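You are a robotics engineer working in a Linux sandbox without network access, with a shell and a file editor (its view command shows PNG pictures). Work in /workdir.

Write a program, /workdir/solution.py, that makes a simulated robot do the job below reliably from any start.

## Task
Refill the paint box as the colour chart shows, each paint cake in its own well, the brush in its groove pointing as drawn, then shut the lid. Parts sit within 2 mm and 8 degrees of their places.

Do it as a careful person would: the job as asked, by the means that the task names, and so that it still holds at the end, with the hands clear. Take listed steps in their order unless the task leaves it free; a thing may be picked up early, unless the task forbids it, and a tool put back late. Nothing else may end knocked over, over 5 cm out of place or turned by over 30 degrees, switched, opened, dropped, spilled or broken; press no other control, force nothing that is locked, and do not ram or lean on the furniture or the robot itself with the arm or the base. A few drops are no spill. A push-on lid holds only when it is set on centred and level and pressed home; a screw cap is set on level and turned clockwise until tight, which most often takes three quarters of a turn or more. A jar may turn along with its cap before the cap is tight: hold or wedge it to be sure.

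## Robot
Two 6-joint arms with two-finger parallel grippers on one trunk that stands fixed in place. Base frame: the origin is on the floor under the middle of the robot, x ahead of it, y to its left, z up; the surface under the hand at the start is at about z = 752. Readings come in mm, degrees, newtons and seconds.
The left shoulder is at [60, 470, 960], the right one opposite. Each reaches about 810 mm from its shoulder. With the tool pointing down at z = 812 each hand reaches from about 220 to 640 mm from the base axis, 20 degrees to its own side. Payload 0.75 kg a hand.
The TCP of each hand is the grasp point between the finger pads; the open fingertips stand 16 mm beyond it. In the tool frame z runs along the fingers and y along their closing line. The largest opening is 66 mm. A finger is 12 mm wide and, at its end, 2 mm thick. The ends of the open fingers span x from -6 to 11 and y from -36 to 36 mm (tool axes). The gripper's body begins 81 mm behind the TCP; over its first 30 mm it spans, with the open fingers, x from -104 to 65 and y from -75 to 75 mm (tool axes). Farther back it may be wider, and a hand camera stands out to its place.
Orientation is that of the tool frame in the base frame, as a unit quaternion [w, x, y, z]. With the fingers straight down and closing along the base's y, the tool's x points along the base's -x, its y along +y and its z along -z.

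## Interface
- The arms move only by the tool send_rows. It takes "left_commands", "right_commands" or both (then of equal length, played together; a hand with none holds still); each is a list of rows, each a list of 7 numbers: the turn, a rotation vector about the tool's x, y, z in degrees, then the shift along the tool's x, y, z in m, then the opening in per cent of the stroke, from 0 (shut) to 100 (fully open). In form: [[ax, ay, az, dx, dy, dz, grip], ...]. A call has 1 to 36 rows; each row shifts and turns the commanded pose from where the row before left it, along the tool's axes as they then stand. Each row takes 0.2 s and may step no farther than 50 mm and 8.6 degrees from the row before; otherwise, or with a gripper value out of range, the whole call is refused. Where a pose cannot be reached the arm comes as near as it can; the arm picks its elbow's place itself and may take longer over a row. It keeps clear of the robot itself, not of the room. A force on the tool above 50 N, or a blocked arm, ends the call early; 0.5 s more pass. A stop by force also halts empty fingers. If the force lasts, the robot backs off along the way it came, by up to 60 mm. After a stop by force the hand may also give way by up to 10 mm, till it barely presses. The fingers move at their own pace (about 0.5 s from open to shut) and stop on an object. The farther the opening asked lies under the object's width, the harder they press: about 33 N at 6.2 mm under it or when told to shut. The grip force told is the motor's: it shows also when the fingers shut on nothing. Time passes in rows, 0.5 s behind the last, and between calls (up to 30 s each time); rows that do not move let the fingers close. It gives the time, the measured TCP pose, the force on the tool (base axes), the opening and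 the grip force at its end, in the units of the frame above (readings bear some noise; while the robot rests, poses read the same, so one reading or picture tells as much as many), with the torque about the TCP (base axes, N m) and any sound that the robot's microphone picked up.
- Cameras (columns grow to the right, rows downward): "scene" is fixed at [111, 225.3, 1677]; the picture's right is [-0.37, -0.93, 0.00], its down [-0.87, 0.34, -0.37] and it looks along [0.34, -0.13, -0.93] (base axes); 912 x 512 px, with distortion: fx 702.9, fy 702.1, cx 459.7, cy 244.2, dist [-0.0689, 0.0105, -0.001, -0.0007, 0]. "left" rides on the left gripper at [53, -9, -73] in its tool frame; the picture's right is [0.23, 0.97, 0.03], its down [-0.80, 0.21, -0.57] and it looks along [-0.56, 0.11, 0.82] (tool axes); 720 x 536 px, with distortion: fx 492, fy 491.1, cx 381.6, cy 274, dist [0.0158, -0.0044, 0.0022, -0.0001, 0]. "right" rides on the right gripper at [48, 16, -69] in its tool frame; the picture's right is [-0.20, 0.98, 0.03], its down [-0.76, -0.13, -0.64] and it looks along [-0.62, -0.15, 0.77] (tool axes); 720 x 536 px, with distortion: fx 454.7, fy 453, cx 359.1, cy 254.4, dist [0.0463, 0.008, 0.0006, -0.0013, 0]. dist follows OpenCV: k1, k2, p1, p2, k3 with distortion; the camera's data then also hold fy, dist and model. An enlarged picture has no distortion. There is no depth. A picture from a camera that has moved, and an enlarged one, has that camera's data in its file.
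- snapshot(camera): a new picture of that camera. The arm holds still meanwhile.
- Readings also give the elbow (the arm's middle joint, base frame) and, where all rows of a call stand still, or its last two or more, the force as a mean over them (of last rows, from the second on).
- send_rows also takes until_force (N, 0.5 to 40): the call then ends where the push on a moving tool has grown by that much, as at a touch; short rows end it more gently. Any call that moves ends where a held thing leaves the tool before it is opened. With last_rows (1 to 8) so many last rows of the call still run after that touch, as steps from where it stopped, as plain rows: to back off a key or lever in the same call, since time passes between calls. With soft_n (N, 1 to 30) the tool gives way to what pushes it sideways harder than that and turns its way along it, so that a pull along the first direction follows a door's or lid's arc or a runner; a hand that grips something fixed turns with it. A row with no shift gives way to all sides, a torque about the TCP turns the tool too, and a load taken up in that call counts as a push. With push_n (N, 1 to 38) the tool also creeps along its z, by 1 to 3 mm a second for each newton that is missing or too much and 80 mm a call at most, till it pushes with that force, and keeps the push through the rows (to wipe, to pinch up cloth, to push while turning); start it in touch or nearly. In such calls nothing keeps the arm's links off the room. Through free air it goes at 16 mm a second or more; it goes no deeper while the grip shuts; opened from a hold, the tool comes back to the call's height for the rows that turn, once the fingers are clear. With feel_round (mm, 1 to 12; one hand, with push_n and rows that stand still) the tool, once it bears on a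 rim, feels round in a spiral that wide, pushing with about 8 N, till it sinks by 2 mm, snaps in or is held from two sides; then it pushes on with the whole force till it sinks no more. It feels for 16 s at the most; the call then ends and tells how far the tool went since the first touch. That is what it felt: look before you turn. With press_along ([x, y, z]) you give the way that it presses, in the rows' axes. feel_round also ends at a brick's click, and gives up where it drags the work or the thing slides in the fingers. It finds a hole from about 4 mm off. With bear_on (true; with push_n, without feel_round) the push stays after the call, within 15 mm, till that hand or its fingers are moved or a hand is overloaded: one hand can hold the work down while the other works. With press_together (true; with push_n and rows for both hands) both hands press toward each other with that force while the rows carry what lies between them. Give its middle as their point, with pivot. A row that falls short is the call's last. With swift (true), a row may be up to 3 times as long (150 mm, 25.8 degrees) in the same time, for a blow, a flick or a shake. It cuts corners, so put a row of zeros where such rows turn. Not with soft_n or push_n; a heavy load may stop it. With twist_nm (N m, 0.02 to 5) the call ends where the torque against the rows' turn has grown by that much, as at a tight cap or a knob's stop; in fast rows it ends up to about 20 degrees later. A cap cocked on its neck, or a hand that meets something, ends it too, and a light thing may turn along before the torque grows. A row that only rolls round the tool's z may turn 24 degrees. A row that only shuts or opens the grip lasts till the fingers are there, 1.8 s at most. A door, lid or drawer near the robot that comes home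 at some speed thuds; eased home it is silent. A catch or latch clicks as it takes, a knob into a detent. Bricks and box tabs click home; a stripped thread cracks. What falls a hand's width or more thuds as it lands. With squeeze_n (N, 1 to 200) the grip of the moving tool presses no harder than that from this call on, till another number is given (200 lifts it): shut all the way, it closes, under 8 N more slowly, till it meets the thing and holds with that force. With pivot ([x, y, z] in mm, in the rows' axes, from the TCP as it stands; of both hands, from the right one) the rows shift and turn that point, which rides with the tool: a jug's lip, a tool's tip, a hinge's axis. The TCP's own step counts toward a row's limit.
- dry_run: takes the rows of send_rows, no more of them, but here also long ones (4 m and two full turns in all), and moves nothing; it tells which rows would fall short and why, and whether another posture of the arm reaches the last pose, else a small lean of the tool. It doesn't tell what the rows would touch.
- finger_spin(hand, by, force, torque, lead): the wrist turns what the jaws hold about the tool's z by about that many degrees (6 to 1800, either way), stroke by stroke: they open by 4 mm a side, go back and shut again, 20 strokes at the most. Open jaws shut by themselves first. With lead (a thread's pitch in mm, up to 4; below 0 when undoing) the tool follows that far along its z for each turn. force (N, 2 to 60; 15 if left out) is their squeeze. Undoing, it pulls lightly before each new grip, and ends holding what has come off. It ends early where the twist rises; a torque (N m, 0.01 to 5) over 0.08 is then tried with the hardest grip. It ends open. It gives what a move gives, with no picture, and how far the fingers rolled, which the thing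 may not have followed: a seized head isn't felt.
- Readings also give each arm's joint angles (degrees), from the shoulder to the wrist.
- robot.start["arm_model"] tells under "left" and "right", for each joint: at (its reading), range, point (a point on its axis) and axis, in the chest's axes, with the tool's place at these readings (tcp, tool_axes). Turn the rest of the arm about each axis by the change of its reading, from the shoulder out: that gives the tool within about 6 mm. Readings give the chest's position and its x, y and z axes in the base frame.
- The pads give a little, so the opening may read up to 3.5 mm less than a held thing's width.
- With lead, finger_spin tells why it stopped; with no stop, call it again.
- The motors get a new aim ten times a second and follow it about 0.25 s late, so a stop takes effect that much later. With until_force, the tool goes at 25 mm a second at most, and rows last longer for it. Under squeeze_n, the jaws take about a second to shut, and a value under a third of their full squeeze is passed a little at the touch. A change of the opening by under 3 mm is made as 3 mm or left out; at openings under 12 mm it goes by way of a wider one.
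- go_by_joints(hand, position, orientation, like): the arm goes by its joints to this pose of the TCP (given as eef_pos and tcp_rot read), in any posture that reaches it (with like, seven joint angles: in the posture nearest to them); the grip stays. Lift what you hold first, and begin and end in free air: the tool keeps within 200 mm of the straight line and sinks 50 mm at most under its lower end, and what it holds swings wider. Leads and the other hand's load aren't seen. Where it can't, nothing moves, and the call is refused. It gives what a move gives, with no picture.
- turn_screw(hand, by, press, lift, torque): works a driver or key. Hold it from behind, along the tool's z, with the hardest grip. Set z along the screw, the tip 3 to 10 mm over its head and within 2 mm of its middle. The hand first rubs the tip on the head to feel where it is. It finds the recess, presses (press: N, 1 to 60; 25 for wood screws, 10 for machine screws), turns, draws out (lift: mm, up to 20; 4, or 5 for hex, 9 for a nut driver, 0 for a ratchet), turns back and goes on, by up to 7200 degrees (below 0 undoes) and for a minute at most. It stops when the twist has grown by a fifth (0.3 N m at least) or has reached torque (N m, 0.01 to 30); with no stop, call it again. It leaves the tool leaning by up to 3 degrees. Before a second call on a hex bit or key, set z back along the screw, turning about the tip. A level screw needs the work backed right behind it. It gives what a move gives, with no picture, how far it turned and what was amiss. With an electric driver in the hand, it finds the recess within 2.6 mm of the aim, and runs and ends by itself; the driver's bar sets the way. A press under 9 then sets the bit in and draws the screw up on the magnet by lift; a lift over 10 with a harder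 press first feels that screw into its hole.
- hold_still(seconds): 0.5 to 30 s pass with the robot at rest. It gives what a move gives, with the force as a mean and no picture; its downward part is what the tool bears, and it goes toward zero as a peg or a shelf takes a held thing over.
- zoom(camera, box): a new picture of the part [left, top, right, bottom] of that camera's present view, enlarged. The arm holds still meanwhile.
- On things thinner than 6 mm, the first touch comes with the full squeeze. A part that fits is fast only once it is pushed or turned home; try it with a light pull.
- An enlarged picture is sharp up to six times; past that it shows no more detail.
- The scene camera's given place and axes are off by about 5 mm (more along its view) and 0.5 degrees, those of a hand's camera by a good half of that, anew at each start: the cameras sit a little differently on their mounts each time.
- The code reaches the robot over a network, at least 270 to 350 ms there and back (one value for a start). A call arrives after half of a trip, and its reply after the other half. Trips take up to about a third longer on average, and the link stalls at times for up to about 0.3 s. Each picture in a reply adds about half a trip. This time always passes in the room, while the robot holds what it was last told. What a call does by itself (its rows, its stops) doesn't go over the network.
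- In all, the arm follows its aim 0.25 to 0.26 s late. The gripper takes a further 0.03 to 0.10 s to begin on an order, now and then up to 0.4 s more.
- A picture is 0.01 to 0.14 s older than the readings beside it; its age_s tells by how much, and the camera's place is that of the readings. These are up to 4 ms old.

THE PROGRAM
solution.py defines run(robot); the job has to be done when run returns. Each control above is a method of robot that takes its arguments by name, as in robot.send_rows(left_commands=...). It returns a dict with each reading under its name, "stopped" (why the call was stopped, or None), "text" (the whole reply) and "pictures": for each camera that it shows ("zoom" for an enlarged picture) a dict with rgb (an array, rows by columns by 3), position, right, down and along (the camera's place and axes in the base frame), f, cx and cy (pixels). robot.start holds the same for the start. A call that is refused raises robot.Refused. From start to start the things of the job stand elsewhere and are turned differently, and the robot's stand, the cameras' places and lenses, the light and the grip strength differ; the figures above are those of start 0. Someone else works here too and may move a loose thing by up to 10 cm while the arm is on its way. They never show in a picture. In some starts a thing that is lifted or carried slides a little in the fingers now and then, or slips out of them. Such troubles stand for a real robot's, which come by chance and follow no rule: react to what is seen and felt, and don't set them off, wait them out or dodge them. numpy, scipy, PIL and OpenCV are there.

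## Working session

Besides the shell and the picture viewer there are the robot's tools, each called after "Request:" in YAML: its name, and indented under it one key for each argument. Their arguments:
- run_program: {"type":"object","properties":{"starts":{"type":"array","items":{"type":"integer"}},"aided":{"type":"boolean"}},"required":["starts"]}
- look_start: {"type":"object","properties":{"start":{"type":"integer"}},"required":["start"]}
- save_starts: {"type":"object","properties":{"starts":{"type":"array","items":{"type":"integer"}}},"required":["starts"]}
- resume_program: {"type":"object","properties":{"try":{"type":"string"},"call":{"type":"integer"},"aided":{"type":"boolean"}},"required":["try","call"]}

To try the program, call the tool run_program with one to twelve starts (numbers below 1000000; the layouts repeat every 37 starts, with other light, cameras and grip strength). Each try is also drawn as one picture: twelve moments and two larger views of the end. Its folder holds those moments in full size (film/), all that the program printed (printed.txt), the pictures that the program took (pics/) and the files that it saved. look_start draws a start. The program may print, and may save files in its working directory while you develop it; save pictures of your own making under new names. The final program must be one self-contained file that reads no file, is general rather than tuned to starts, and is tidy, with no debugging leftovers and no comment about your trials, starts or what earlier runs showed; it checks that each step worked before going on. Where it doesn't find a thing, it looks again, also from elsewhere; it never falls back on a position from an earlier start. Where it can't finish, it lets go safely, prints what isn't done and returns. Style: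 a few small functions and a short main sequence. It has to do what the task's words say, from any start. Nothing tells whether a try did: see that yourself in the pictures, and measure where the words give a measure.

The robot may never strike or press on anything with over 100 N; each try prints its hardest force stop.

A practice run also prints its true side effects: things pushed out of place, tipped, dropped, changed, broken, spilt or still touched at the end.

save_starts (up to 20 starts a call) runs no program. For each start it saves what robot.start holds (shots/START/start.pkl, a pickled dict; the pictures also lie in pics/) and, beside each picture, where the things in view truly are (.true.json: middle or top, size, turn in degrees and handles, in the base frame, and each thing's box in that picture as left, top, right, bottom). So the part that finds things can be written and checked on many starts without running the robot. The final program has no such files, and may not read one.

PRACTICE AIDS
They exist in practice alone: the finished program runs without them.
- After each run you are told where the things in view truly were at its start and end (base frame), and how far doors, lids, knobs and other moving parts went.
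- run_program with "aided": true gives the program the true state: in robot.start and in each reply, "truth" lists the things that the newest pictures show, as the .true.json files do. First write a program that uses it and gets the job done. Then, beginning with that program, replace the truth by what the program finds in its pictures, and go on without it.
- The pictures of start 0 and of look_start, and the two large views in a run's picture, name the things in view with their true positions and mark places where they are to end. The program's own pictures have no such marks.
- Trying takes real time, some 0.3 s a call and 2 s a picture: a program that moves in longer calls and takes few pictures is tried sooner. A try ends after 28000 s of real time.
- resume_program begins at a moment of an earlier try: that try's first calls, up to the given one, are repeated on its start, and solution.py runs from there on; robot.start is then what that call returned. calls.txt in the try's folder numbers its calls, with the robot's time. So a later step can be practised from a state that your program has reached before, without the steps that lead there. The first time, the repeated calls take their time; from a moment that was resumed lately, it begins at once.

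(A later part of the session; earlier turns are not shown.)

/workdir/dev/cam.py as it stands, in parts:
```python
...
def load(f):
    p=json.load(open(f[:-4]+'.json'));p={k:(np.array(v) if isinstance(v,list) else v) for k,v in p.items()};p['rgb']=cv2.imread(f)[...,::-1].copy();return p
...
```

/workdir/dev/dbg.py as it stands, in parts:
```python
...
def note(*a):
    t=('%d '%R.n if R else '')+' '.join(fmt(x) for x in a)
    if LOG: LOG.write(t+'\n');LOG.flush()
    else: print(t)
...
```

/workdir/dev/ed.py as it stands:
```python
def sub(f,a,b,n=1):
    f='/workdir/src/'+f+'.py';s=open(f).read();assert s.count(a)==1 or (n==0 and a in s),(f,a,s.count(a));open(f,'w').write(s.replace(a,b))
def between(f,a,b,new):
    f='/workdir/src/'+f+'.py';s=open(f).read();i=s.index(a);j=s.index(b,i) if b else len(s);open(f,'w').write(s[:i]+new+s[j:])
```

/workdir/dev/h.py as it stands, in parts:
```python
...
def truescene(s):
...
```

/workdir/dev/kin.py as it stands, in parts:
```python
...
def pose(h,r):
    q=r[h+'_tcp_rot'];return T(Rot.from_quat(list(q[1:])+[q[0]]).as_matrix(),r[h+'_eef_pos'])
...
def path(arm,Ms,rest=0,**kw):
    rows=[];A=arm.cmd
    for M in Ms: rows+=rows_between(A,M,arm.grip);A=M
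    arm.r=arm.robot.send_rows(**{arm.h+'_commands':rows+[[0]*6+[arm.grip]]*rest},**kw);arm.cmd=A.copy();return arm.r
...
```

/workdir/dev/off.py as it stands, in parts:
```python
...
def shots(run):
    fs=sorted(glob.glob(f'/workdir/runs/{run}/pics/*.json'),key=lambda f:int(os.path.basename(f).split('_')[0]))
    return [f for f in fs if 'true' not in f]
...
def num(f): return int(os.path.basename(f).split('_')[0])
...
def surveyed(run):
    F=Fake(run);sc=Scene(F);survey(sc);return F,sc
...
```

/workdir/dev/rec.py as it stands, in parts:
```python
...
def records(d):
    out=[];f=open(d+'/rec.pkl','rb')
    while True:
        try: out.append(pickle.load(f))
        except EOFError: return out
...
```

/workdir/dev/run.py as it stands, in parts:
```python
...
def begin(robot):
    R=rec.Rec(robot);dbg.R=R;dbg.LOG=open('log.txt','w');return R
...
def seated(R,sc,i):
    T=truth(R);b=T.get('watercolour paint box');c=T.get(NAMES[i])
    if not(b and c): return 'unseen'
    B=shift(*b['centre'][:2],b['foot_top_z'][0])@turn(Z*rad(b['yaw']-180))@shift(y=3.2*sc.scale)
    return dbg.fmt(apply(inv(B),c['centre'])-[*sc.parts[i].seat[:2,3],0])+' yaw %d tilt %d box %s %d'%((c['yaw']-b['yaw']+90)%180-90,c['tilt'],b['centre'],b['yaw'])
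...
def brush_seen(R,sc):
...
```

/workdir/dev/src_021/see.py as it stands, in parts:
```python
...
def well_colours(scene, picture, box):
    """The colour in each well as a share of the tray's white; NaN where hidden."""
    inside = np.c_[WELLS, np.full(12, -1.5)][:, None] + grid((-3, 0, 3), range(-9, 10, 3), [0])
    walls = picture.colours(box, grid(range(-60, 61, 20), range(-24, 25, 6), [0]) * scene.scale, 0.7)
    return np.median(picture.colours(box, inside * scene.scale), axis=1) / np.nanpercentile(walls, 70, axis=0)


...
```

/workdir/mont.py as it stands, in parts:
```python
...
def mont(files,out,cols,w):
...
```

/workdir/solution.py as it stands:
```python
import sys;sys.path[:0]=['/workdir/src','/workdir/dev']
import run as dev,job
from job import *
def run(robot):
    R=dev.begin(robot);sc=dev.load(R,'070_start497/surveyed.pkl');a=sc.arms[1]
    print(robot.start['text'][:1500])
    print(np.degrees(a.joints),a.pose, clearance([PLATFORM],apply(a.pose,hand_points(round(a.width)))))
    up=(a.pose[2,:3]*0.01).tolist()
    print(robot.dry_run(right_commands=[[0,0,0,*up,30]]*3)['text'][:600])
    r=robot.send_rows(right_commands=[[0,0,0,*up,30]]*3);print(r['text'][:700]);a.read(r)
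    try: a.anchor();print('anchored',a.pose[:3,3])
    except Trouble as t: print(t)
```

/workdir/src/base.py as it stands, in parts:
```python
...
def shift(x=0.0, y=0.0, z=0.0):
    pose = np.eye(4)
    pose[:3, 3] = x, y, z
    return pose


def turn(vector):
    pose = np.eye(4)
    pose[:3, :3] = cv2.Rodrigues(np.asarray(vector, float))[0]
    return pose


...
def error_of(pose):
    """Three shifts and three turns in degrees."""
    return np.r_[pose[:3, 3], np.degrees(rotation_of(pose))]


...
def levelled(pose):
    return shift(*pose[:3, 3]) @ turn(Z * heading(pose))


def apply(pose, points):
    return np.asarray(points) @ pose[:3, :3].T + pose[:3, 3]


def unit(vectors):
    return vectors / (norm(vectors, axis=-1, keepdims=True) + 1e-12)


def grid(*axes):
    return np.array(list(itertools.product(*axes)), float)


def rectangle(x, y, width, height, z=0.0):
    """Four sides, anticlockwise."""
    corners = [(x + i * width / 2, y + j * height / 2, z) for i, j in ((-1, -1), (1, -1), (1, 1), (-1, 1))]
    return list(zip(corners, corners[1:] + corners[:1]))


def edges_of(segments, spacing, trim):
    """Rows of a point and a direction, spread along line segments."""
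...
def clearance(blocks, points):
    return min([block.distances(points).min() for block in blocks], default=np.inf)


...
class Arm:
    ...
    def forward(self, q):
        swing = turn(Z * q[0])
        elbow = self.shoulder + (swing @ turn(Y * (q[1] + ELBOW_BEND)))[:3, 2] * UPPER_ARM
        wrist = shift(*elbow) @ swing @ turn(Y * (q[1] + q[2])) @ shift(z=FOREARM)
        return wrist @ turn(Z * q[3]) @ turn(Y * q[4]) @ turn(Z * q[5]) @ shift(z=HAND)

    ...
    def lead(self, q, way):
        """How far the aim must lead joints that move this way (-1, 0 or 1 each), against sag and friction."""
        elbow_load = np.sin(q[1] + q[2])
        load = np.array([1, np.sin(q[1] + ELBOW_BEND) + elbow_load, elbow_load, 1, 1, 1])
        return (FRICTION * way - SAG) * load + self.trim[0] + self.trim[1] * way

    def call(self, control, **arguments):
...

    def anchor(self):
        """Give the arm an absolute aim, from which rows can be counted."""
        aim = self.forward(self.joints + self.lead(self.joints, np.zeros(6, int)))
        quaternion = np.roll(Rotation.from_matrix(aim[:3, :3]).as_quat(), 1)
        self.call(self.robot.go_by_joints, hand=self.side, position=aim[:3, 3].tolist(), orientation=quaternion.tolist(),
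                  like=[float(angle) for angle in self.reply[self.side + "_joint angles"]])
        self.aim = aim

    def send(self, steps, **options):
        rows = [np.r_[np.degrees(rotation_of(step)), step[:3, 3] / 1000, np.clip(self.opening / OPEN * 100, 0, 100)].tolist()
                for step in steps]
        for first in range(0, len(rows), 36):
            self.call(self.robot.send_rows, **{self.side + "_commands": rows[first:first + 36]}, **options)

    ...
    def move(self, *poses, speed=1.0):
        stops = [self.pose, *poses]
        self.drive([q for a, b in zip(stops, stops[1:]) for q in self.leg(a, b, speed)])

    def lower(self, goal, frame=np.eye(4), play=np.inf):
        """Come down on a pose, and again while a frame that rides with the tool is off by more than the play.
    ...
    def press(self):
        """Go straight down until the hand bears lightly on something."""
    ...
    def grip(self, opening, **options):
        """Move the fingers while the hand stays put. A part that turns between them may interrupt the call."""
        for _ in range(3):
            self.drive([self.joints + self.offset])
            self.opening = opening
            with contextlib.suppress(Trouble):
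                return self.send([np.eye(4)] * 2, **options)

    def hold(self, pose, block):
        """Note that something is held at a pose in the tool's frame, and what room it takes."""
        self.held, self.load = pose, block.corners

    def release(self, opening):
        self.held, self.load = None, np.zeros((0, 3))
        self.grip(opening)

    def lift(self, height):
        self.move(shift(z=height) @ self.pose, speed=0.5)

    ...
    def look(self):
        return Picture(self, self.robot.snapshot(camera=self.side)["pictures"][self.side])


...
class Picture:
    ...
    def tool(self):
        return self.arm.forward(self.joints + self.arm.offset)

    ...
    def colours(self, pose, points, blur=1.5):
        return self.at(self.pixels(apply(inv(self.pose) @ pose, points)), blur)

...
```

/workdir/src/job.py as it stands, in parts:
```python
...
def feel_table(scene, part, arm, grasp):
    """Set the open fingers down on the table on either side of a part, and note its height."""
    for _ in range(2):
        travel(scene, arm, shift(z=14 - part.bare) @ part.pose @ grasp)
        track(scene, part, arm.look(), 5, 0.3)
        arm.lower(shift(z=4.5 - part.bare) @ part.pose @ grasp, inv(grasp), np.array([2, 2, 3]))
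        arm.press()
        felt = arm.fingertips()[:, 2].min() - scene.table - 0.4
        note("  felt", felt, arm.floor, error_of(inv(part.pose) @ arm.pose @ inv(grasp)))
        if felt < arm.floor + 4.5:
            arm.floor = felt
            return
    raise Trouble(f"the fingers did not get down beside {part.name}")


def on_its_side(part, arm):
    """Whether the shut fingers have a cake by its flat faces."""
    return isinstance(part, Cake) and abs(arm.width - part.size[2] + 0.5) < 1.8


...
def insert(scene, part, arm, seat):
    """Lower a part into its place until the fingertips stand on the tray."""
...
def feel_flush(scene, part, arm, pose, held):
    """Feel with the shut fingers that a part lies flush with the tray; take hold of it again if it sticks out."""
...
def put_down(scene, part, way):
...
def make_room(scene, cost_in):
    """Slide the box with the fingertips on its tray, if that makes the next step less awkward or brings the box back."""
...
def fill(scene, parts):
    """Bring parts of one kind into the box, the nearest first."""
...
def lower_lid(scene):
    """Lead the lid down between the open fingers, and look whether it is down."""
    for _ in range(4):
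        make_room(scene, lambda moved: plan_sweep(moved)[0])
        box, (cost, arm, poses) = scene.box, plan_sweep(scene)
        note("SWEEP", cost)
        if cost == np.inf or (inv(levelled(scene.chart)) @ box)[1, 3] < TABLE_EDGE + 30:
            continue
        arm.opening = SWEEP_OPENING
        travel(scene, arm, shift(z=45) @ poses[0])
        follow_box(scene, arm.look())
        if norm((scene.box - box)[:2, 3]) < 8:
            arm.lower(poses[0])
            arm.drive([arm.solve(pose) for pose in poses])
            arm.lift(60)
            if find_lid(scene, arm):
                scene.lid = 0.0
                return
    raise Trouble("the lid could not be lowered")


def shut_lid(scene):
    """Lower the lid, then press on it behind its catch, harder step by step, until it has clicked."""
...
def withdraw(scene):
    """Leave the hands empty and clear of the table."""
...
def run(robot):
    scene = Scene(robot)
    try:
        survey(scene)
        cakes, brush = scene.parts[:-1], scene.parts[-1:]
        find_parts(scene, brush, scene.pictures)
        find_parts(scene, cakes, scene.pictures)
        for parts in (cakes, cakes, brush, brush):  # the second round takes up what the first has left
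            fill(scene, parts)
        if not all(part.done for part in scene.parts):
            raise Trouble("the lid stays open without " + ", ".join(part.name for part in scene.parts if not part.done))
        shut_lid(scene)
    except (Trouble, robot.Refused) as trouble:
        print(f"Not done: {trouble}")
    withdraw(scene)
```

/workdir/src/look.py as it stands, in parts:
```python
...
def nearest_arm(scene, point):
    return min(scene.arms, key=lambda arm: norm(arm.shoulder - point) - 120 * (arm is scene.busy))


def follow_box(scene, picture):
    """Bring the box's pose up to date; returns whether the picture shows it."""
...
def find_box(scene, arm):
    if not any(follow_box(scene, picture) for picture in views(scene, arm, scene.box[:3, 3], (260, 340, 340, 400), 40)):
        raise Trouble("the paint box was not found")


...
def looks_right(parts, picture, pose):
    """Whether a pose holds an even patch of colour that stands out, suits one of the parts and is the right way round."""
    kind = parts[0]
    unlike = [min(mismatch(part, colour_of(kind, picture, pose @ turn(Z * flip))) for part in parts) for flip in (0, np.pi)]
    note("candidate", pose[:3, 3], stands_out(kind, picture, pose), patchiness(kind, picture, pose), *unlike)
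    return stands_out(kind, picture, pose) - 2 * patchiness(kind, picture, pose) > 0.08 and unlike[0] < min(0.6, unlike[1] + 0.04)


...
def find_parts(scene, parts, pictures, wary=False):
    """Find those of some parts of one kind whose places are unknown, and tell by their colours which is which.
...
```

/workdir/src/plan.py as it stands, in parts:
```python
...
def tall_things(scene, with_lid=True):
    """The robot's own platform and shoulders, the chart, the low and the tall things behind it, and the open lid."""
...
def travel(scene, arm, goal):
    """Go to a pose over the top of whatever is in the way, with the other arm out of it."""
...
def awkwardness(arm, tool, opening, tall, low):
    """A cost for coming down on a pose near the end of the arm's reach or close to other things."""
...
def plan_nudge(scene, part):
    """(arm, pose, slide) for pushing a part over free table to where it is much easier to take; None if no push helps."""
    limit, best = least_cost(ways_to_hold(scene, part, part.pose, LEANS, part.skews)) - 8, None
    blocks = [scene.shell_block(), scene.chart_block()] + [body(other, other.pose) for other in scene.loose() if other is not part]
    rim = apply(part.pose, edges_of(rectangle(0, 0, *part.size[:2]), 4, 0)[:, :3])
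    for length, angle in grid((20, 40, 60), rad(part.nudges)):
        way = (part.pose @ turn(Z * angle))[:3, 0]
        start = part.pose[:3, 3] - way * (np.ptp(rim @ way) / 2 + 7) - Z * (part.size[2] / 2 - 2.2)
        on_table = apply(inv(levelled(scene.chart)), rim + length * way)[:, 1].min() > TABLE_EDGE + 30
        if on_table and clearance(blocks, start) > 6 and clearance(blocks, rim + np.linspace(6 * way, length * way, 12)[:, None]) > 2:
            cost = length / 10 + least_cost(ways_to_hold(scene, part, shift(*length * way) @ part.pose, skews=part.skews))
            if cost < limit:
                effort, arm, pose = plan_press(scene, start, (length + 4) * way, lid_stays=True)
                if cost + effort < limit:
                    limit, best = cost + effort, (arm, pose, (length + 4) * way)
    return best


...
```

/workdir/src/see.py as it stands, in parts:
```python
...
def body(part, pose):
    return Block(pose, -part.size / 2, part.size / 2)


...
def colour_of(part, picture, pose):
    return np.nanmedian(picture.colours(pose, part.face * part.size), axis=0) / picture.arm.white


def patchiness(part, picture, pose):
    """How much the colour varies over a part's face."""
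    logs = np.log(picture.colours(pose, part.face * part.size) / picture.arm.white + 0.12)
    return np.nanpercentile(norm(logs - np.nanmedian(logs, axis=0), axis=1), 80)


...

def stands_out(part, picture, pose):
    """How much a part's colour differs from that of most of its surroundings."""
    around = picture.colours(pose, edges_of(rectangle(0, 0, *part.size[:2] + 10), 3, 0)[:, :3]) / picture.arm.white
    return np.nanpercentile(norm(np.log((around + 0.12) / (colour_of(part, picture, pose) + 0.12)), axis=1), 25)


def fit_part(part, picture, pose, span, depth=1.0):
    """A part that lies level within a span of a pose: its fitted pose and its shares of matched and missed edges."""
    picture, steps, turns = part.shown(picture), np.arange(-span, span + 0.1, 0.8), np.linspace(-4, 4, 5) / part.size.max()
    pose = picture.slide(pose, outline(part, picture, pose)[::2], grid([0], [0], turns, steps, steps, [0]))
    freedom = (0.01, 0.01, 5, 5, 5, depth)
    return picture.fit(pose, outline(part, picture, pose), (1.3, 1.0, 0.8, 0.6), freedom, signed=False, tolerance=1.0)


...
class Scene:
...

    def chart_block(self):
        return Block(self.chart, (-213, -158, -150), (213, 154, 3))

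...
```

View /workdir/v.png

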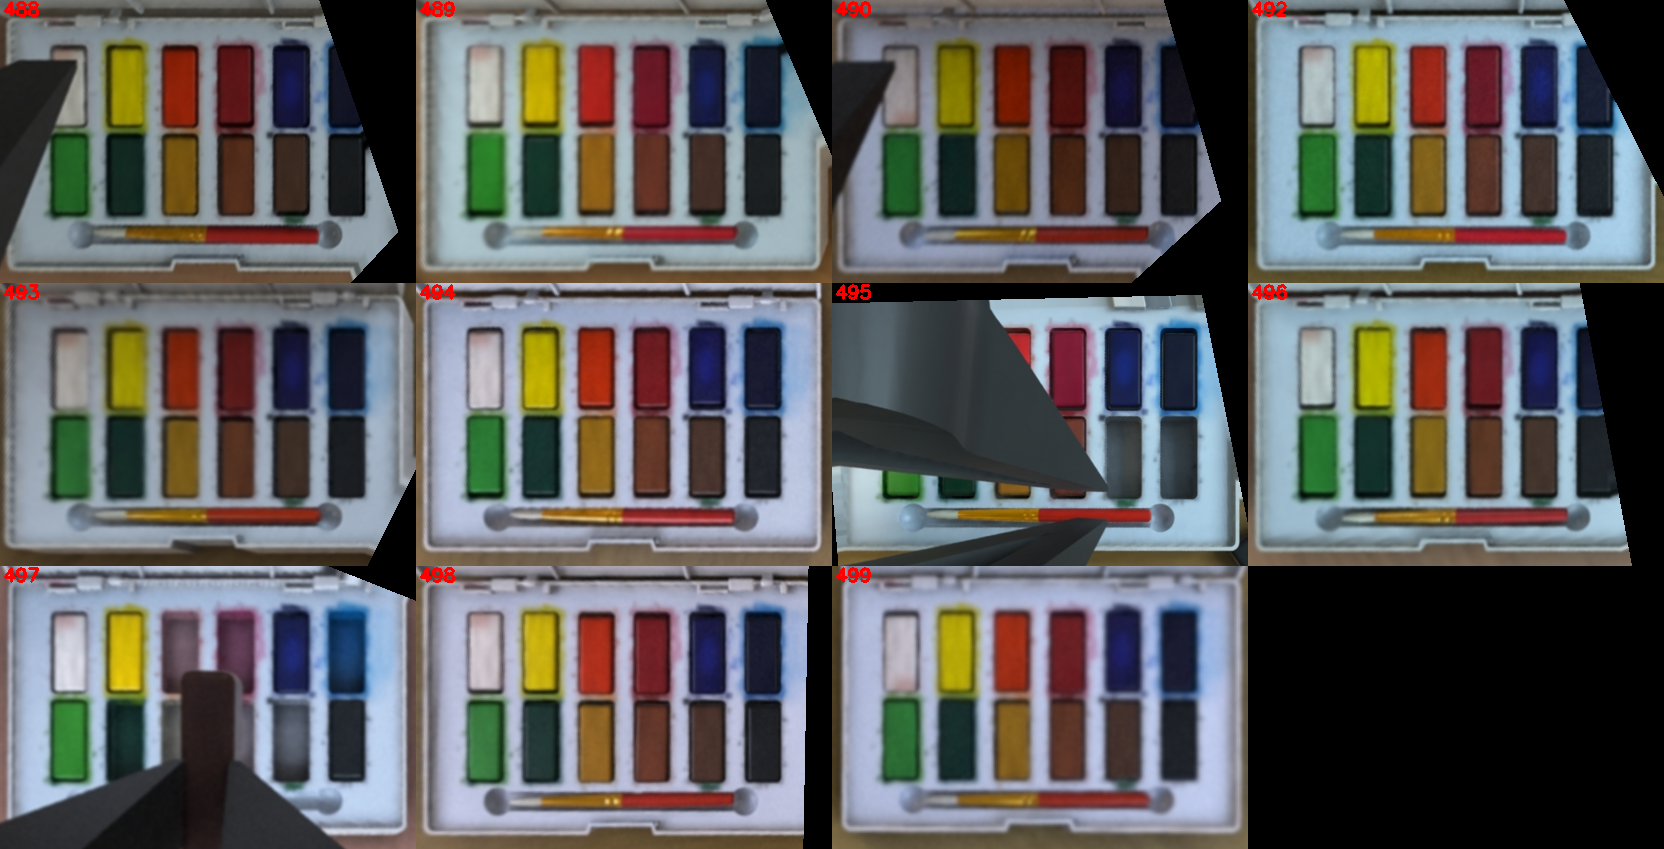

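```bash
cd /workdir; cat runs/0[3-6]*/log.txt 2>/dev/null | grep "  felt" | awk '{print $3,$4}' | python -c "
import sys,numpy as np
a=np.array([[float(x) for x in l.split()] for l in sys.stdin if '[' not in l]);print(len(a));print(np.percentile(a[:,0],[0,.2,1,5,50,95,99,99.8,100]).round(1));print(np.percentile(a[:,0]-a[:,1],[0,.2,1,5,50,95,99,99.8,100]).round(1));print(np.sort(a[:,0])[-15:])"; cat runs/0[4-6]*/log.txt | grep "  track" | python -c "
import sys,numpy as np
a=np.array([[float(x) for x in l.split(']')[1].split()] for l in sys.stdin if len(l.split(']')[1].split())==4]);print(len(a));print(np.nanpercentile(a,[0,1,2,5,10,50,90,95,99],axis=0).round(2))"
```

```text
1072
[-3.4 -2.8 -2.3 -1.4 -0.   1.6  2.5  4.9 22.4]
[-3.4 -2.9 -2.4 -1.1 -0.   1.   2.   3.  23.4]
[ 2.34  2.39  2.47  2.51  2.57  2.82  2.95  3.63  3.97  4.05  4.18  4.28
  4.99 21.93 22.41]
2248
[[0.   0.   0.   0.02]
 [0.24 0.04 0.02 0.13]
 [0.27 0.07 0.02 0.19]
 [0.39 0.14 0.03 0.25]
 [0.44 0.18 0.04 0.32]
 [0.67 0.32 0.13 0.72]
 [0.82 0.54 0.32 1.28]
 [0.86 0.58 0.42 1.41]
 [0.95 0.75 0.52 1.59]]
```

```bash
cd /workdir; grep -n -A14 "^def put_down" dev/src_063/job.py; grep -n -A10 "^def plan_rest" dev/src_063/plan.py; grep -n -A16 "^def recover" dev/src_063/job.py; cat dev/drv_side2.py; cat dev/drv_rescue.py
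```

```text
170:def put_down(scene, part, way):
171-    arm, goal = way.arm, shift(z=way.arm.floor) @ way.pose @ inv(way.arm.held)
172-    travel(scene, arm, shift(z=25) @ goal)
173-    arm.lower(shift(z=5) @ goal)
174-    arm.press()
175-    part.pose = levelled(arm.pose @ arm.held)
176-    arm.release(arm.width + 12)
177-    arm.lift(30)
178-
179-
180-def make_room(scene, cost_in):
181-    """Slide the box with the fingertips on its tray, if that makes the next step less awkward or brings the box back."""
182-    find_box(scene, nearest_arm(scene, scene.box[:3, 3]))
183-    slide = plan_room(scene, cost_in)
184-    note("ROOM", slide)
184:def plan_rest(scene, part, kind, topple=False):
185-    """A way to put a held part back on the table; if it is to topple over, with the hand leaning far to one side."""
186-    kind, leans = ((*kind[:2], 0), (-42, 42)) if topple else (kind, (0,))
187-    ways = [ways_to_hold(scene, part, shift(*spot) @ turn(Z * rad(yaw)), leans, kinds=[kind])[kind]
188-            for spot in free_spots(scene, part) for yaw in range(0, 360 // len(part.ways_round), 30)]
189-    if all(way.cost == np.inf for way in ways):
190-        raise Trouble(f"there is no free spot for {part.name}")
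191-    return min(ways, key=lambda way: way.cost + norm((way.pose - scene.box)[:3, 3]) / 150 + norm(way.arm.reach(way.pose @ way.hold)) / 100)
192-
193-
194-def astride_lid(scene, frame):
228:def recover(scene, part, way):
229-    """After a mishap: put a part that is still held back on the table, or else count it as missing."""
230-    arm = way.arm
231-    for _ in range(3):
232-        if arm.held is not None and arm.width > 2:
233-            with contextlib.suppress(Trouble):
234-                rise(scene, arm)
235-                find_box(scene, arm)
236-                return put_down(scene, part, plan_rest(scene, part, way.kind, on_its_side(part, arm)))
237-    part.pose, part.last_seen = None, arm.pose[:3, 3]
238-    let_go(scene, arm)
239-    arm.opening = OPEN
240-    find_box(scene, nearest_arm(scene, scene.box[:3, 3]))
241-
242-
243-def carry(scene, part):
244-    """Take a part to its place in the box, or to a spot from which that is easier."""
import sys;sys.path[:0]=['/workdir/src','/workdir/dev']
from run import *
import run as dev
def run(robot):
    R=begin(robot);sc=load(R,'027_start20/scene_212.pkl');arm=sc.arms[0];sc.busy=arm
    M=[];f=open('/workdir/runs/027_start20/meta.pkl','rb')
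    while not M or M[-1]['n']<253: M.append(pickle.load(f))
    i=M[-1]['part'];p=sc.parts[i]
    for a in sc.arms: a.drift=np.zeros(2);a.aim=None
    cost,taking,putting,home=plan_carry(sc,p);sc.box=M[-1]['box'];arm.opening=0
    held=inv(arm.pose)@M[-1]['poses'][0];arm.hold(held,body(p,held))
    way=taking._replace(arm=arm,span=p.size[0],kind=(arm,p.grips[1],0))
    try: leave_seated(sc,p,arm);print('seated',seated(R,sc,i))
    except Trouble as t:
        print(t);rise(sc,arm);put_down(sc,p,plan_rest(sc,p,way.kind,False))
    arm.look();print(R.n,truth(R).get(NAMES[i]),p.pose[:3,3]);p.last_seen=p.pose[:3,3];p.pose=None;arm.opening=66;save(sc,'side')
    search(sc,[q for q in sc.parts[:12] if not q.done]);print(p.pose is not None)
    fill(sc,[p]);print(seated(R,sc,i))
import sys;sys.path[:0]=['/workdir/src','/workdir/dev']
from run import *
def run(robot):
    R=begin(robot);hooks(R);rng=np.random.default_rng(start_no()+1);ins=job.insert;job.print=lambda s: s.startswith('Not') and print(s)
    plan=dict(zip(rng.permutation(12)[:5].tolist(),[.5,.6,.75,.9,1]));plan[12]=[.3,.6,1,.85][start_no()%4]
    def insert(sc,p,arm,seat):
        i=sc.parts.index(p)
        if R.n>1900: raise SystemExit
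        if i not in plan: return ins(sc,p,arm,seat)
        k=plan.pop(i);s=shift(z=2.4)@seat;hover(sc,arm,sc.box@s@inv(arm.held));sight_seat(sc,p,arm,s);goal=sc.box@s@inv(arm.held)
        if k==1:
            travel(sc,arm,shift(z=9)@goal);sight_seat(sc,p,arm,s);arm.lower(sc.box@s@inv(arm.held),arm.held@inv(turn(rotation_of(s))),p.play)
        elif k: arm.move(shift(*k*(goal-arm.pose)[:3,3])@arm.pose)
        arm.grip(arm.width+12);arm.lift(25);arm.grip(0);arm.look();dbg.note('DROP',i+1,k,seated(R,sc,i).split(' box')[0]);raise Trouble('test')
    job.insert=insert;job.run(R)
```

```bash
cd /workdir; python - <<'E'
import sys;sys.path.insert(0,'dev')
from ed import *
between('base','    def anchor(self):','    def send(self','''    def anchor(self):
        """Give the arm an absolute aim, from which rows can be counted; where that is refused, it is the best guess."""
        aim = self.forward(self.joints + self.lead(self.joints, np.zeros(6, int)))
        quaternion = np.roll(Rotation.from_matrix(aim[:3, :3]).as_quat(), 1)
        with contextlib.suppress(Trouble):
            self.call(self.robot.go_by_joints, hand=self.side, position=aim[:3, 3].tolist(), orientation=quaternion.tolist(),
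                      like=[float(angle) for angle in self.reply[self.side + "_joint angles"]])
        self.aim = aim

''')
sub('plan','def plan_rest(','''def drawn_aside(tool):
    """A leaning hand's pose, drawn out from under what rests on its lower finger."""
    return shift(*-20 * unit(tool[:2, 2]), 5) @ tool


def plan_rest(''')
sub('plan','''    if all(way.cost == np.inf for way in ways):
''','''    if topple:
        ways = [way for way in ways if awkwardness(way.arm, drawn_aside(way.pose @ way.hold), OPEN, tall_things(scene), []) < 1]
    if all(way.cost == np.inf for way in ways):
''')
between('job','def put_down(','def make_room(','''def put_down(scene, part, way):
    arm, topples = way.arm, on_its_side(part, way.arm)
    goal = shift(z=arm.floor) @ way.pose @ (shift(z=4) @ way.hold if topples else inv(arm.held))
    travel(scene, arm, shift(z=25) @ goal)
    arm.lower(shift(z=5) @ goal)
    arm.press()
    part.pose = levelled(arm.pose @ arm.held)
    arm.release(arm.width + 12)
    if topples:
        part.pose, part.last_seen = None, part.pose[:3, 3]
        arm.move(drawn_aside(arm.pose), speed=0.2)
    arm.lift(30)
    arm.opening = OPEN


''')
sub('job','        if felt < arm.floor + 4.5:','        if -6 < felt < max(arm.floor, -1) + 4.5:')
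sub('job','the fingers did not get down beside {part.name}','the fingers did not find the table beside {part.name}')
E
grep -n -B2 -A32 "^def seen_in_groove" src/job.py; grep -n -A22 "^def new_finds" src/look.py; cd dev; python - <<'E'
from h import *
D=[]
for s in range(37):
    sc=truescene(s);g=levelled(sc.chart)
    D+=[(inv(g)@p.pose)[:2,3] for p in sc.parts if p.pose is not None]
D=np.array(D);print(np.percentile(D,[0,1,50,99,100],axis=0))
E
```

```text
155-
156-
157:def seen_in_groove(scene, brush, picture):
158-    if not follow_box(scene, picture):
159-        return False
160-    seat = scene.box @ shift(z=-GROOVE_DEPTH) @ brush.seat
161-    pose, matched, _ = fit_part(brush, picture, seat, 6, 0.3)
162-    note("  GROOVE", error_of(inv(seat) @ pose), matched)
163-    return matched > 0.15 and (abs(error_of(inv(seat) @ pose)[[1, 5]]) < (2, 2.5)).all()
164-
165-
166-def leave_seated(scene, part, arm):
167-    """Let go of a part and make sure that it has sunk into its place: the brush by sight, as a touch may shift it."""
168-    pose, held = arm.pose, arm.held
169-    arm.release(arm.width + 5)
170-    arm.lift(14)
171-    if isinstance(part, Cake) or not seen_in_groove(scene, part, arm.look()):
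172-        feel_flush(scene, part, arm, pose, held)
173-    part.done = True
174-    if isinstance(part, Cake):
175-        scene.well_colours[part.well] = 0.9 * part.colour
176-    arm.lift(30)
177-    arm.opening = OPEN
178-
179-
180-def put_down(scene, part, way):
181-    arm, topples = way.arm, on_its_side(part, way.arm)
182-    goal = shift(z=arm.floor) @ way.pose @ (shift(z=4) @ way.hold if topples else inv(arm.held))
183-    travel(scene, arm, shift(z=25) @ goal)
184-    arm.lower(shift(z=5) @ goal)
185-    arm.press()
186-    part.pose = levelled(arm.pose @ arm.held)
187-    arm.release(arm.width + 12)
188-    if topples:
189-        part.pose, part.last_seen = None, part.pose[:3, 3]
193:def new_finds(scene, parts, pictures, wary):
194-    """The poses and colours of things like these parts that lie where no part is known to be, one by one."""
195-    kind, doubts, taken = parts[0], 0, [body(part, part.pose) for part in scene.loose()]
196-    for place in likely_places(scene, parts, pictures):
197-        picture = close_up(scene, place, pictures) if doubts < 14 and clearance(taken, place[:3, 3]) > 4 else None
198-        if picture is not None:
199-            pose, matched, _ = search_part(scene, kind, picture, place)
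200-            note("matched", matched)
201-            likely = matched > 0.3 and clearance(taken, pose[:3, 3]) > 2 and looks_right(parts, picture, pose)
202-            if likely and (not wary or confirmed(scene, parts, picture.arm, pose)):
203-                taken.append(body(kind, pose))
204-                yield pose, colour_of(kind, picture, pose)
205-            else:
206-                doubts += 1
207-
208-
209-def find_parts(scene, parts, pictures, wary=False):
210-    """Find those of some parts of one kind whose places are unknown, and tell by their colours which is which.
211-
212-    Once all have been seen, a part keeps its name, unless one like it turns up and it has left its place.
213-    """
214-    all_seen = all(part.looks is not None for part in parts)
215-    unnamed = [part for part in parts if part.pose is None or not all_seen]Traceback (most recent call last):
  File "<stdin>", line 4, in <module>
  File "/workdir/dev/h.py", line 13, in truescene
    sc=Scene(R);t=rec.layout(s);b=t['watercolour paint box'];c=t['colour chart']
                                                               ~^^^^^^^^^^^^^^^^
KeyError: 'colour chart'
```

```bash
cd /workdir/dev; python - <<'E'
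from h import *
import json
D=[]
for d in glob.glob('/workdir/shots/*'):
    T={}
    for c in ['scene','left','right']:
        f=f'{d}/pics/000_{c}.true.json'
        if os.path.exists(f):
            for t in json.load(open(f))['things']: T[t['name']]=t
    s=d.split('/')[-1];P=glob.glob(f'/workdir/runs/*start{s}/surveyed.pkl')
    if not P: continue
    try: sc=pickle.load(open(P[0],'rb'))
    except Exception: continue
    g=levelled(sc.chart)
    D+=[apply(inv(g),t['centre'])[:2] for n,t in T.items() if 'cake' in n or 'pocket' in n]
D=np.array(D);print(len(D));print(np.percentile(D,[0,1,5,50,99,100],axis=0))
E
```

```text
827
[[-298.59 -275.07]
 [-264.65 -269.21]
 [-165.01 -260.56]
 [ 220.86 -179.16]
 [ 360.07  -69.20]
 [ 365.80  -60.47]]
```

```bash
cd /workdir/dev; cat > cands.py <<'E'
from off import *
for m in(look,see,base): m.note=lambda *a:None
lr=look.looks_right
def probe(parts,p,pose):
    k=parts[0];r=lr(parts,p,pose)
    if isinstance(k,Cake):
        c=colour_of(k,p,pose);ends=[]
        for s in(-1,1):
            a=p.colours(pose,grid((-3,0,3),[s*(k.size[1]/2+7)],[0]))/p.arm.white
            ends.append(np.nanmedian(norm(np.log((a+.12)/(c+.12)),axis=1)))
        d=min(norm(pose[:2,3]-t) for t in T)
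        rows.append((r,d,min(ends),stands_out(k,p,pose),patchiness(k,p,pose)))
    return r
look.looks_right=probe
for run in sys.argv[1:]:
    s=run.split('start')[1];T=[];rows=[]
    for c in ['scene','left','right']: T+=[t['centre'][:2] for t in json.load(open(f'/workdir/shots/{s}/pics/000_{c}.true.json'))['things'] if 'cake' in t['name']]
    F,sc=surveyed(run);find_parts(sc,sc.parts[-1:],sc.pictures);find_parts(sc,sc.parts[:-1],sc.pictures)
    A=np.array(rows);A=A[A[:,0]>0]
    print(run,len(rows),'lowest ends',A[np.argsort(A[:,2])[:2],1:].ravel(),'lowest margin',np.sort(A[:,3]-2*A[:,4])[:2],flush=True)
E
(timeout 560 python cands.py 070_start{488,489,490,491,492,493} > c1.txt 2>&1 & timeout 560 python cands.py 070_start{494,495,496,497,498,499} >c2.txt 2>&1; wait); cat c1.txt c2.txt
```

```text
070_start488 12 lowest ends [6.31 0.36 0.54 0.04 6.73 0.41 0.81 0.03] lowest margin [0.46 0.50]
070_start489 13 lowest ends [2.16 0.43 0.50 0.03 2.16 0.65 0.70 0.04] lowest margin [0.44 0.62]
070_start490 12 lowest ends [7.68 0.40 0.73 0.04 7.94 0.43 0.70 0.05] lowest margin [0.60 0.66]
070_start491 12 lowest ends [2.40 0.49 0.66 0.05 1.81 0.54 0.51 0.03] lowest margin [0.45 0.57]
070_start492 12 lowest ends [5.41 0.36 0.29 0.05 3.50 0.42 0.38 0.05] lowest margin [0.19 0.27]
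070_start493 12 lowest ends [3.82 0.29 0.48 0.04 2.84 0.31 0.33 0.05] lowest margin [0.24 0.41]
070_start494 12 lowest ends [6.30 0.46 0.67 0.04 4.41 0.54 0.48 0.04] lowest margin [0.40 0.59]
070_start495 13 lowest ends [105.75   0.04   0.36   0.13   6.07   0.24   0.39   0.04] lowest margin [0.10 0.20]
070_start496 12 lowest ends [3.07 0.50 0.77 0.04 5.96 0.60 0.65 0.03] lowest margin [0.58 0.68]
070_start497 13 lowest ends [0.68 0.65 0.49 0.05 0.58 0.66 0.63 0.03] lowest margin [0.39 0.56]
070_start498 12 lowest ends [1.52 0.26 0.33 0.04 0.94 0.34 0.51 0.03] lowest margin [0.24 0.45]
070_start499 13 lowest ends [7.81 0.74 0.68 0.04 7.23 0.75 0.84 0.03] lowest margin [0.10 0.52]
```

```bash
cd /workdir; python - <<'E'
import sys;sys.path.insert(0,'dev')
from ed import *
between('see','def stands_out(','def fit_part(','''def differences(part, picture, pose, points):
    """How much the colours at points round a part differ from its own."""
    around = picture.colours(pose, points) / picture.arm.white
    return norm(np.log((around + 0.12) / (colour_of(part, picture, pose) + 0.12)), axis=1)


def stands_out(part, picture, pose):
    """How much a part's colour differs from that of most of its surroundings."""
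    return np.nanpercentile(differences(part, picture, pose, edges_of(rectangle(0, 0, *part.size[:2] + 10), 3, 0)[:, :3]), 25)


def runs_on(part, picture, pose):
    """Whether a patch of colour goes on beyond a part's end, as the table's edge does."""
    beyond = np.eye(3)[part.size.argmax()] * (part.size.max() / 2 + 7)
    return (differences(part, picture, pose, [beyond, -beyond]) < 0.1).any()


''')
sub('look','''    return stands_out(kind, picture, pose) - 2 * patchiness(kind, picture, pose) > 0.08 and unlike[0] < min(0.6, unlike[1] + 0.04)
''','''    distinct = stands_out(kind, picture, pose) - 2 * patchiness(kind, picture, pose) > 0.08 and not runs_on(kind, picture, pose)
    return distinct and unlike[0] < min(0.6, unlike[1] + 0.04)
''')
sub('see','''    def chart_block(self):''','''    def from_edge(self, points):
        """How far points lie in from the table's near edge."""
        return apply(inv(levelled(self.chart)), points)[..., 1] - TABLE_EDGE

    def chart_block(self):''')
sub('look','''            likely = matched > 0.3 and clearance(taken, pose[:3, 3]) > 2 and looks_right(parts, picture, pose)
''','''            free = clearance(taken, pose[:3, 3]) > 2 and scene.from_edge(pose[:3, 3]) > 0
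            likely = matched > 0.3 and free and looks_right(parts, picture, pose)
''')
sub('plan','apply(inv(levelled(scene.chart)), rim + length * way)[:, 1].min() > TABLE_EDGE + 30','scene.from_edge(rim + length * way).min() > 30')
sub('job','(inv(levelled(scene.chart)) @ box)[1, 3] < TABLE_EDGE + 30','scene.from_edge(box[:3, 3]) < 30')
between('job','def seen_in_groove(','def put_down(','''def free_fingers(scene, arm, pose):
    """A picture from the lifted hand. Fingers that opened in the groove may have wedged the box; then it is set down first."""
    box, picture = scene.box, arm.look()
    for _ in range(2):
        if follow_box(scene, picture) and (scene.box - box)[2, 3] < 3:
            break
        note("  WEDGED", (scene.box - box)[:3, 3], arm.width)
        scene.box = box
        arm.move(pose, speed=0.1)
        arm.grip(arm.opening - 3.5)
        arm.lift(14)
        picture = arm.look()
    return picture


def seen_in_groove(scene, brush, picture):
    if not follow_box(scene, picture):
        return False
    seat = scene.box @ shift(z=-GROOVE_DEPTH) @ brush.seat
    pose, matched, _ = fit_part(brush, picture, seat, 6, 0.3)
    note("  GROOVE", error_of(inv(seat) @ pose), matched)
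    return matched > 0.15 and (abs(error_of(inv(seat) @ pose)[[1, 5]]) < (2, 2.5)).all()


def leave_seated(scene, part, arm):
    """Let go of a part and make sure that it has sunk into its place: the brush by sight, as a touch may shift it."""
    pose, held = arm.pose, arm.held
    arm.release(arm.width + 5)
    arm.lift(14)
    if isinstance(part, Cake) or not seen_in_groove(scene, part, free_fingers(scene, arm, pose)):
        feel_flush(scene, part, arm, pose, held)
    part.done = True
    if isinstance(part, Cake):
        scene.well_colours[part.well] = 0.9 * part.colour
    arm.lift(30)
    arm.opening = OPEN


''')
sub('job','''def run(robot):''','''def refill(scene, parts):
    """Fill in rounds: each takes up what the one before has left."""
    for _ in range(3):
        try:
            fill(scene, parts)
        except Trouble as trouble:
            print(f"Trying again: {trouble}")
            withdraw(scene)
            find_box(scene, nearest_arm(scene, scene.box[:3, 3]))


def run(robot):''')
sub('job','''        for parts in (cakes, cakes, brush, brush):  # the second round takes up what the first has left
            fill(scene, parts)
''','''        refill(scene, cakes)
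        refill(scene, brush)
''')
E
cat > dev/drv_wedge.py <<'E'
import sys;sys.path[:0]=['/workdir/src','/workdir/dev']
from run import *
def run(robot):
    R=begin(robot);sc=load(R,'070_start491/surveyed.pkl');arm=sc.arms[0];sc.busy=arm;b=sc.parts[-1]
    for a in sc.arms: a.aim=None
    for i,c in enumerate(sc.parts[:12]): c.done=True;sc.well_colours[i]=.9*c.colour
    sc.box=shift(548.66,102.89,764.84)@turn(Z*rad(67.59));sc.home=sc.box[:2,3];arm.opening=0
    held=inv(arm.pose)@sc.box@shift(z=-2)@b.seat;arm.hold(held,body(b,held))
    leave_seated(sc,b,arm);brush_seen(R,sc);print(seated(R,sc,12));shut_lid(sc);withdraw(sc)
E
cp dev/drv_wedge.py solution.py
```

```text
(no output)
```

Request:
resume_program:
  try: "070_start491"
  call: 929
  aided: true

```text
start 491: the program ran to its end; ended at 1904 s after 50 calls; force stops 0; side effects: none; picture: runs/073_start491/film.png
truly, at the start (base frame, mm): watercolour paint box middle [539.0, 110.0, 757.0], turned -114.0 degrees; light green paint cake middle [492.0, -142.0, 752.0], turned 54.0 degrees; white paint cake middle [377.0, -154.0, 752.0], turned 12.0 degrees; dark green paint cake middle [431.0, -56.0, 752.0], turned 174.0 degrees; yellow paint cake middle [495.0, -99.0, 752.0], turned 24.0 degrees; ochre paint cake middle [517.0, -207.0, 752.0], turned -59.0 degrees; scarlet paint cake middle [471.0, -41.0, 752.0], turned 152.0 degrees; light brown paint cake middle [360.0, -207.0, 752.0], turned 174.0 degrees; crimson paint cake middle [469.0, -218.0, 752.0], turned -107.0 degrees; dark brown paint cake middle [447.0, -114.0, 752.0], turned 88.0 degrees; bright blue paint cake middle [518.0, -44.0, 752.0], turned 104.0 degrees; black paint cake middle [415.0, -213.0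, 752.0], turned 45.0 degrees; dark blue paint cake middle [516.0, -281.0, 752.0], turned -86.0 degrees; pocket paintbrush middle [537.0, 235.0, 751.0], turned 147.0 degrees; paint box lid middle [472.0, 139.0, 803.0], turned to 122.0 degrees (shut 0.0, open 122.0); colour chart middle [694.0, 30.0, 884.0], turned -103.0 degrees
truly, at the end (base frame, mm): watercolour paint box middle [554.0, 101.0, 757.0], turned -115.0 degrees; sponge middle [593.0, -448.0, 767.0]; rinsing bowl middle [597.0, -602.0, 778.0], turned -62.0 degrees
truly, parts that move: paint box lid turns from 0 (shut) to 122 (open) degrees: 122 at the start, 0.1 to 122 on the way, 0.1 at the end
[-19.40 33.51 18.00] yaw 39 tilt 135 box [552.0, 103.0, 757.0] -115
```

```bash
cd /workdir; cat $(ls -d runs/*start491 | tail -1)/log.txt | head -30
```

```text
5   box [2.03 -1.55 10.70 0.52 -0.20 -1.07] 0.22 0.11 0.04
5   WEDGED [2.21 1.29 10.70] 8.70
10   box [3.13 1.08 6.07 -1.07 0.35 -1.87] 0.23 0.11 0.03
10   WEDGED [0.20 3.31 6.07] 4.90
14    re-anchor [-0.00 -0.79 1.28 -0.19 -0.82 -0.09]
15   box [2.84 0.33 0.07 0.15 -0.17 -2.53] 0.37 0.01 0.03
15   GROOVE [1.72 2.51 0.04 -0.00 -0.00 1.59] 0.29
19    settle [-1.42 1.71 4.16 -0.35 -0.18 -0.05]
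20    re-anchor [-0.01 0.45 -1.60 0.17 0.89 -0.38]
20    settle [-0.48 2.98 2.37 -0.25 0.06 0.12]
22    settle [0.47 0.21 1.15 -0.17 0.23 0.15]
23    press 4.90 [5.10 -3.40 6.60] 3.80
23   FLUSH -0.50 3.80 [1.02 -1.58 1.04]
27   box [0.11 -1.49 -0.18 0.20 0.06 -0.13] 0.88 0.05 0.04
29   box [-0.34 0.15 -0.00 -0.03 0.04 0.07] 0.93 0.04 0.04
29 BRUSHSEEN [-5.31 -27.95 -1.49] [-4.80 -27.88 -2.18]
31   box [0.09 0.26 0.07 0.70 0.09 -0.01] 0.89 0.10 0.04
31 ROOM None
31 SWEEP 1.41
33   box [0.09 -0.60 0.22 -1.11 0.01 0.06] 0.41 0.03 0.02
34    settle [-0.41 0.17 0.30 -0.27 -0.07 0.14]
39   lid [0.51 -1.17 -0.44 -2.82 0.52 0.24] 0.65 0.00
39   box [0.00 0.00 0.00 -0.00 0.00 0.00] 0.00 0.95 0.42
39   BOX SEARCH [26.20 -143.45 -20.74 -0.56 0.07 12.11] 0.07 0.32 0.25
41    settle [-1.91 1.34 2.21 -0.12 -0.01 -0.00]
42    press 2.09 [-4.70 3.20 6.30] 0.30
43   pressed 8 0 [0.35 -1.40 1.64]
44   pressed 14 0 [0.03 -0.97 1.21]
45   pressed 20 1 [-0.20 -0.92 -1.22]
49   lid [-1.33 2.53 -0.24 -0.08 1.05 0.01] 0.77 0.00
```

```bash
cd /workdir/dev; python - <<'E'
from off import *
fs=[f for f in shots('073_start491') if num(f)];print([num(f) for f in fs])
mont([f[:-4]+'png' for f in fs[:6]],'/workdir/v.png',3,600)
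for i,(n,k,r) in enumerate(rec.records('/workdir/runs/073_start491')[:30]):
    if isinstance(r,str): print(i,n,r);continue
    T={t['name']:t for t in r.get('truth',[])};b=T.get('watercolour paint box');c=T.get('pocket paintbrush')
    if 'left_eef_pos' in r: print(i,n,r['left_eef_pos'],r['left_grip_width'],r['left_finger_force'],r['left_ft_force'],r.get('heard'),r['stopped'])
    else: print(i,n,b and (b['centre'],b['yaw'],b.get('tilt')),c and (c['centre'],c['yaw']))
E
```

```text
[997, 1003, 1008, 1020, 1022, 1024, 1026, 1032, 1042]
0 start [589.5, 113.1, 777.2] 3.8 31.1 [-1.0, 1.4, 5.6] None None
1 go_by_joints [590.2, 112.7, 777.5] 3.8 30.5 [4.9, -2.7, -0.1] None None
2 send_rows [590.2, 112.7, 777.5] 3.8 30.6 [4.0, -2.7, -1.4] None None
3 send_rows [590.5, 112.5, 777.8] 8.7 0.1 [4.0, -2.9, 0.3] None None
4 send_rows [591.2, 113.4, 788.5] 8.7 0.1 [7.4, -3.7, -5.0] None None
5 snapshot ([550.0, 104.0, 768.0], -114.0, 0) ([580.0, 88.0, 775.0], -117.0)
6 send_rows [590.5, 113.2, 777.4] 8.7 0.1 [9.2, -5.2, 7.4] None None
7 send_rows [591.0, 112.9, 777.6] 8.7 0.1 [8.0, -5.6, -0.1] None None
8 send_rows [590.3, 113.3, 777.9] 4.9 0.9 [1.2, -1.4, -0.6] None None
9 send_rows [590.0, 114.1, 788.2] 4.9 0.5 [2.8, -2.1, -6.0] None None
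10 snapshot ([548.0, 106.0, 764.0], -115.0, 5) ([581.0, 87.0, 778.0], -113.0)
11 send_rows [589.2, 113.8, 778.6] 4.9 0.3 [-8.7, 4.9, 6.6] None None
12 send_rows [589.5, 113.5, 778.6] 4.9 1.5 [4.1, -1.2, 1.7] None None
13 send_rows [589.6, 113.4, 778.7] 4.1 13.8 [4.6, -2.2, 0.8] None None
14 send_rows [590.2, 113.7, 790.8] 4.1 14.2 [1.1, 0.8, -3.6] None None
15 snapshot ([551.0, 104.0, 757.0], -115.0, 0) ([581.0, 86.0, 782.0], -112.0)
16 go_by_joints [588.9, 114.1, 789.3] 4.1 14.4 [-7.1, 4.0, -0.1] None None
17 send_rows [589.4, 114.1, 788.1] 4.1 13.8 [-13.7, 9.3, 1.5] None None
18 send_rows [589.3, 114.5, 787.9] 3.8 33.2 [-13.6, 8.8, 0.9] None None
19 send_rows [589.1, 114.0, 779.6] 3.8 32.6 [4.2, -2.1, 2.0] None None
20 send_rows [587.3, 114.1, 781.2] 3.8 32.7 [4.6, -2.6, 1.8] None None
21 go_by_joints [587.1, 114.2, 780.7] 3.8 33.4 [5.1, -2.8, -1.7] None None
22 send_rows [589.3, 112.5, 783.1] 3.8 32.5 [2.4, -2.2, 1.7] None None
23 send_rows [590.5, 111.5, 778.2] 3.8 33.2 [5.1, -3.4, 6.6] None None
24 go_by_joints [590.9, 111.2, 778.3] 3.8 32.8 [4.3, -3.3, 1.8] None None
25 send_rows [592.8, 109.7, 813.9] 3.8 32.6 [15.8, -9.7, -2.1] None None
26 send_rows [573.6, 137.9, 832.9] 66.1 0.0 [14.2, -6.2, -2.3] None None
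27 snapshot ([552.0, 103.0, 757.0], -115.0, 0) ([544.0, 84.0, 766.0], -76.0)
28 send_rows [565.7, 118.9, 846.3] 66.1 0.0 [3.5, -1.4, -3.7] None None
29 snapshot ([552.0, 103.0, 757.0], -115.0, 0) ([544.0, 84.0, 766.0], -76.0)
```

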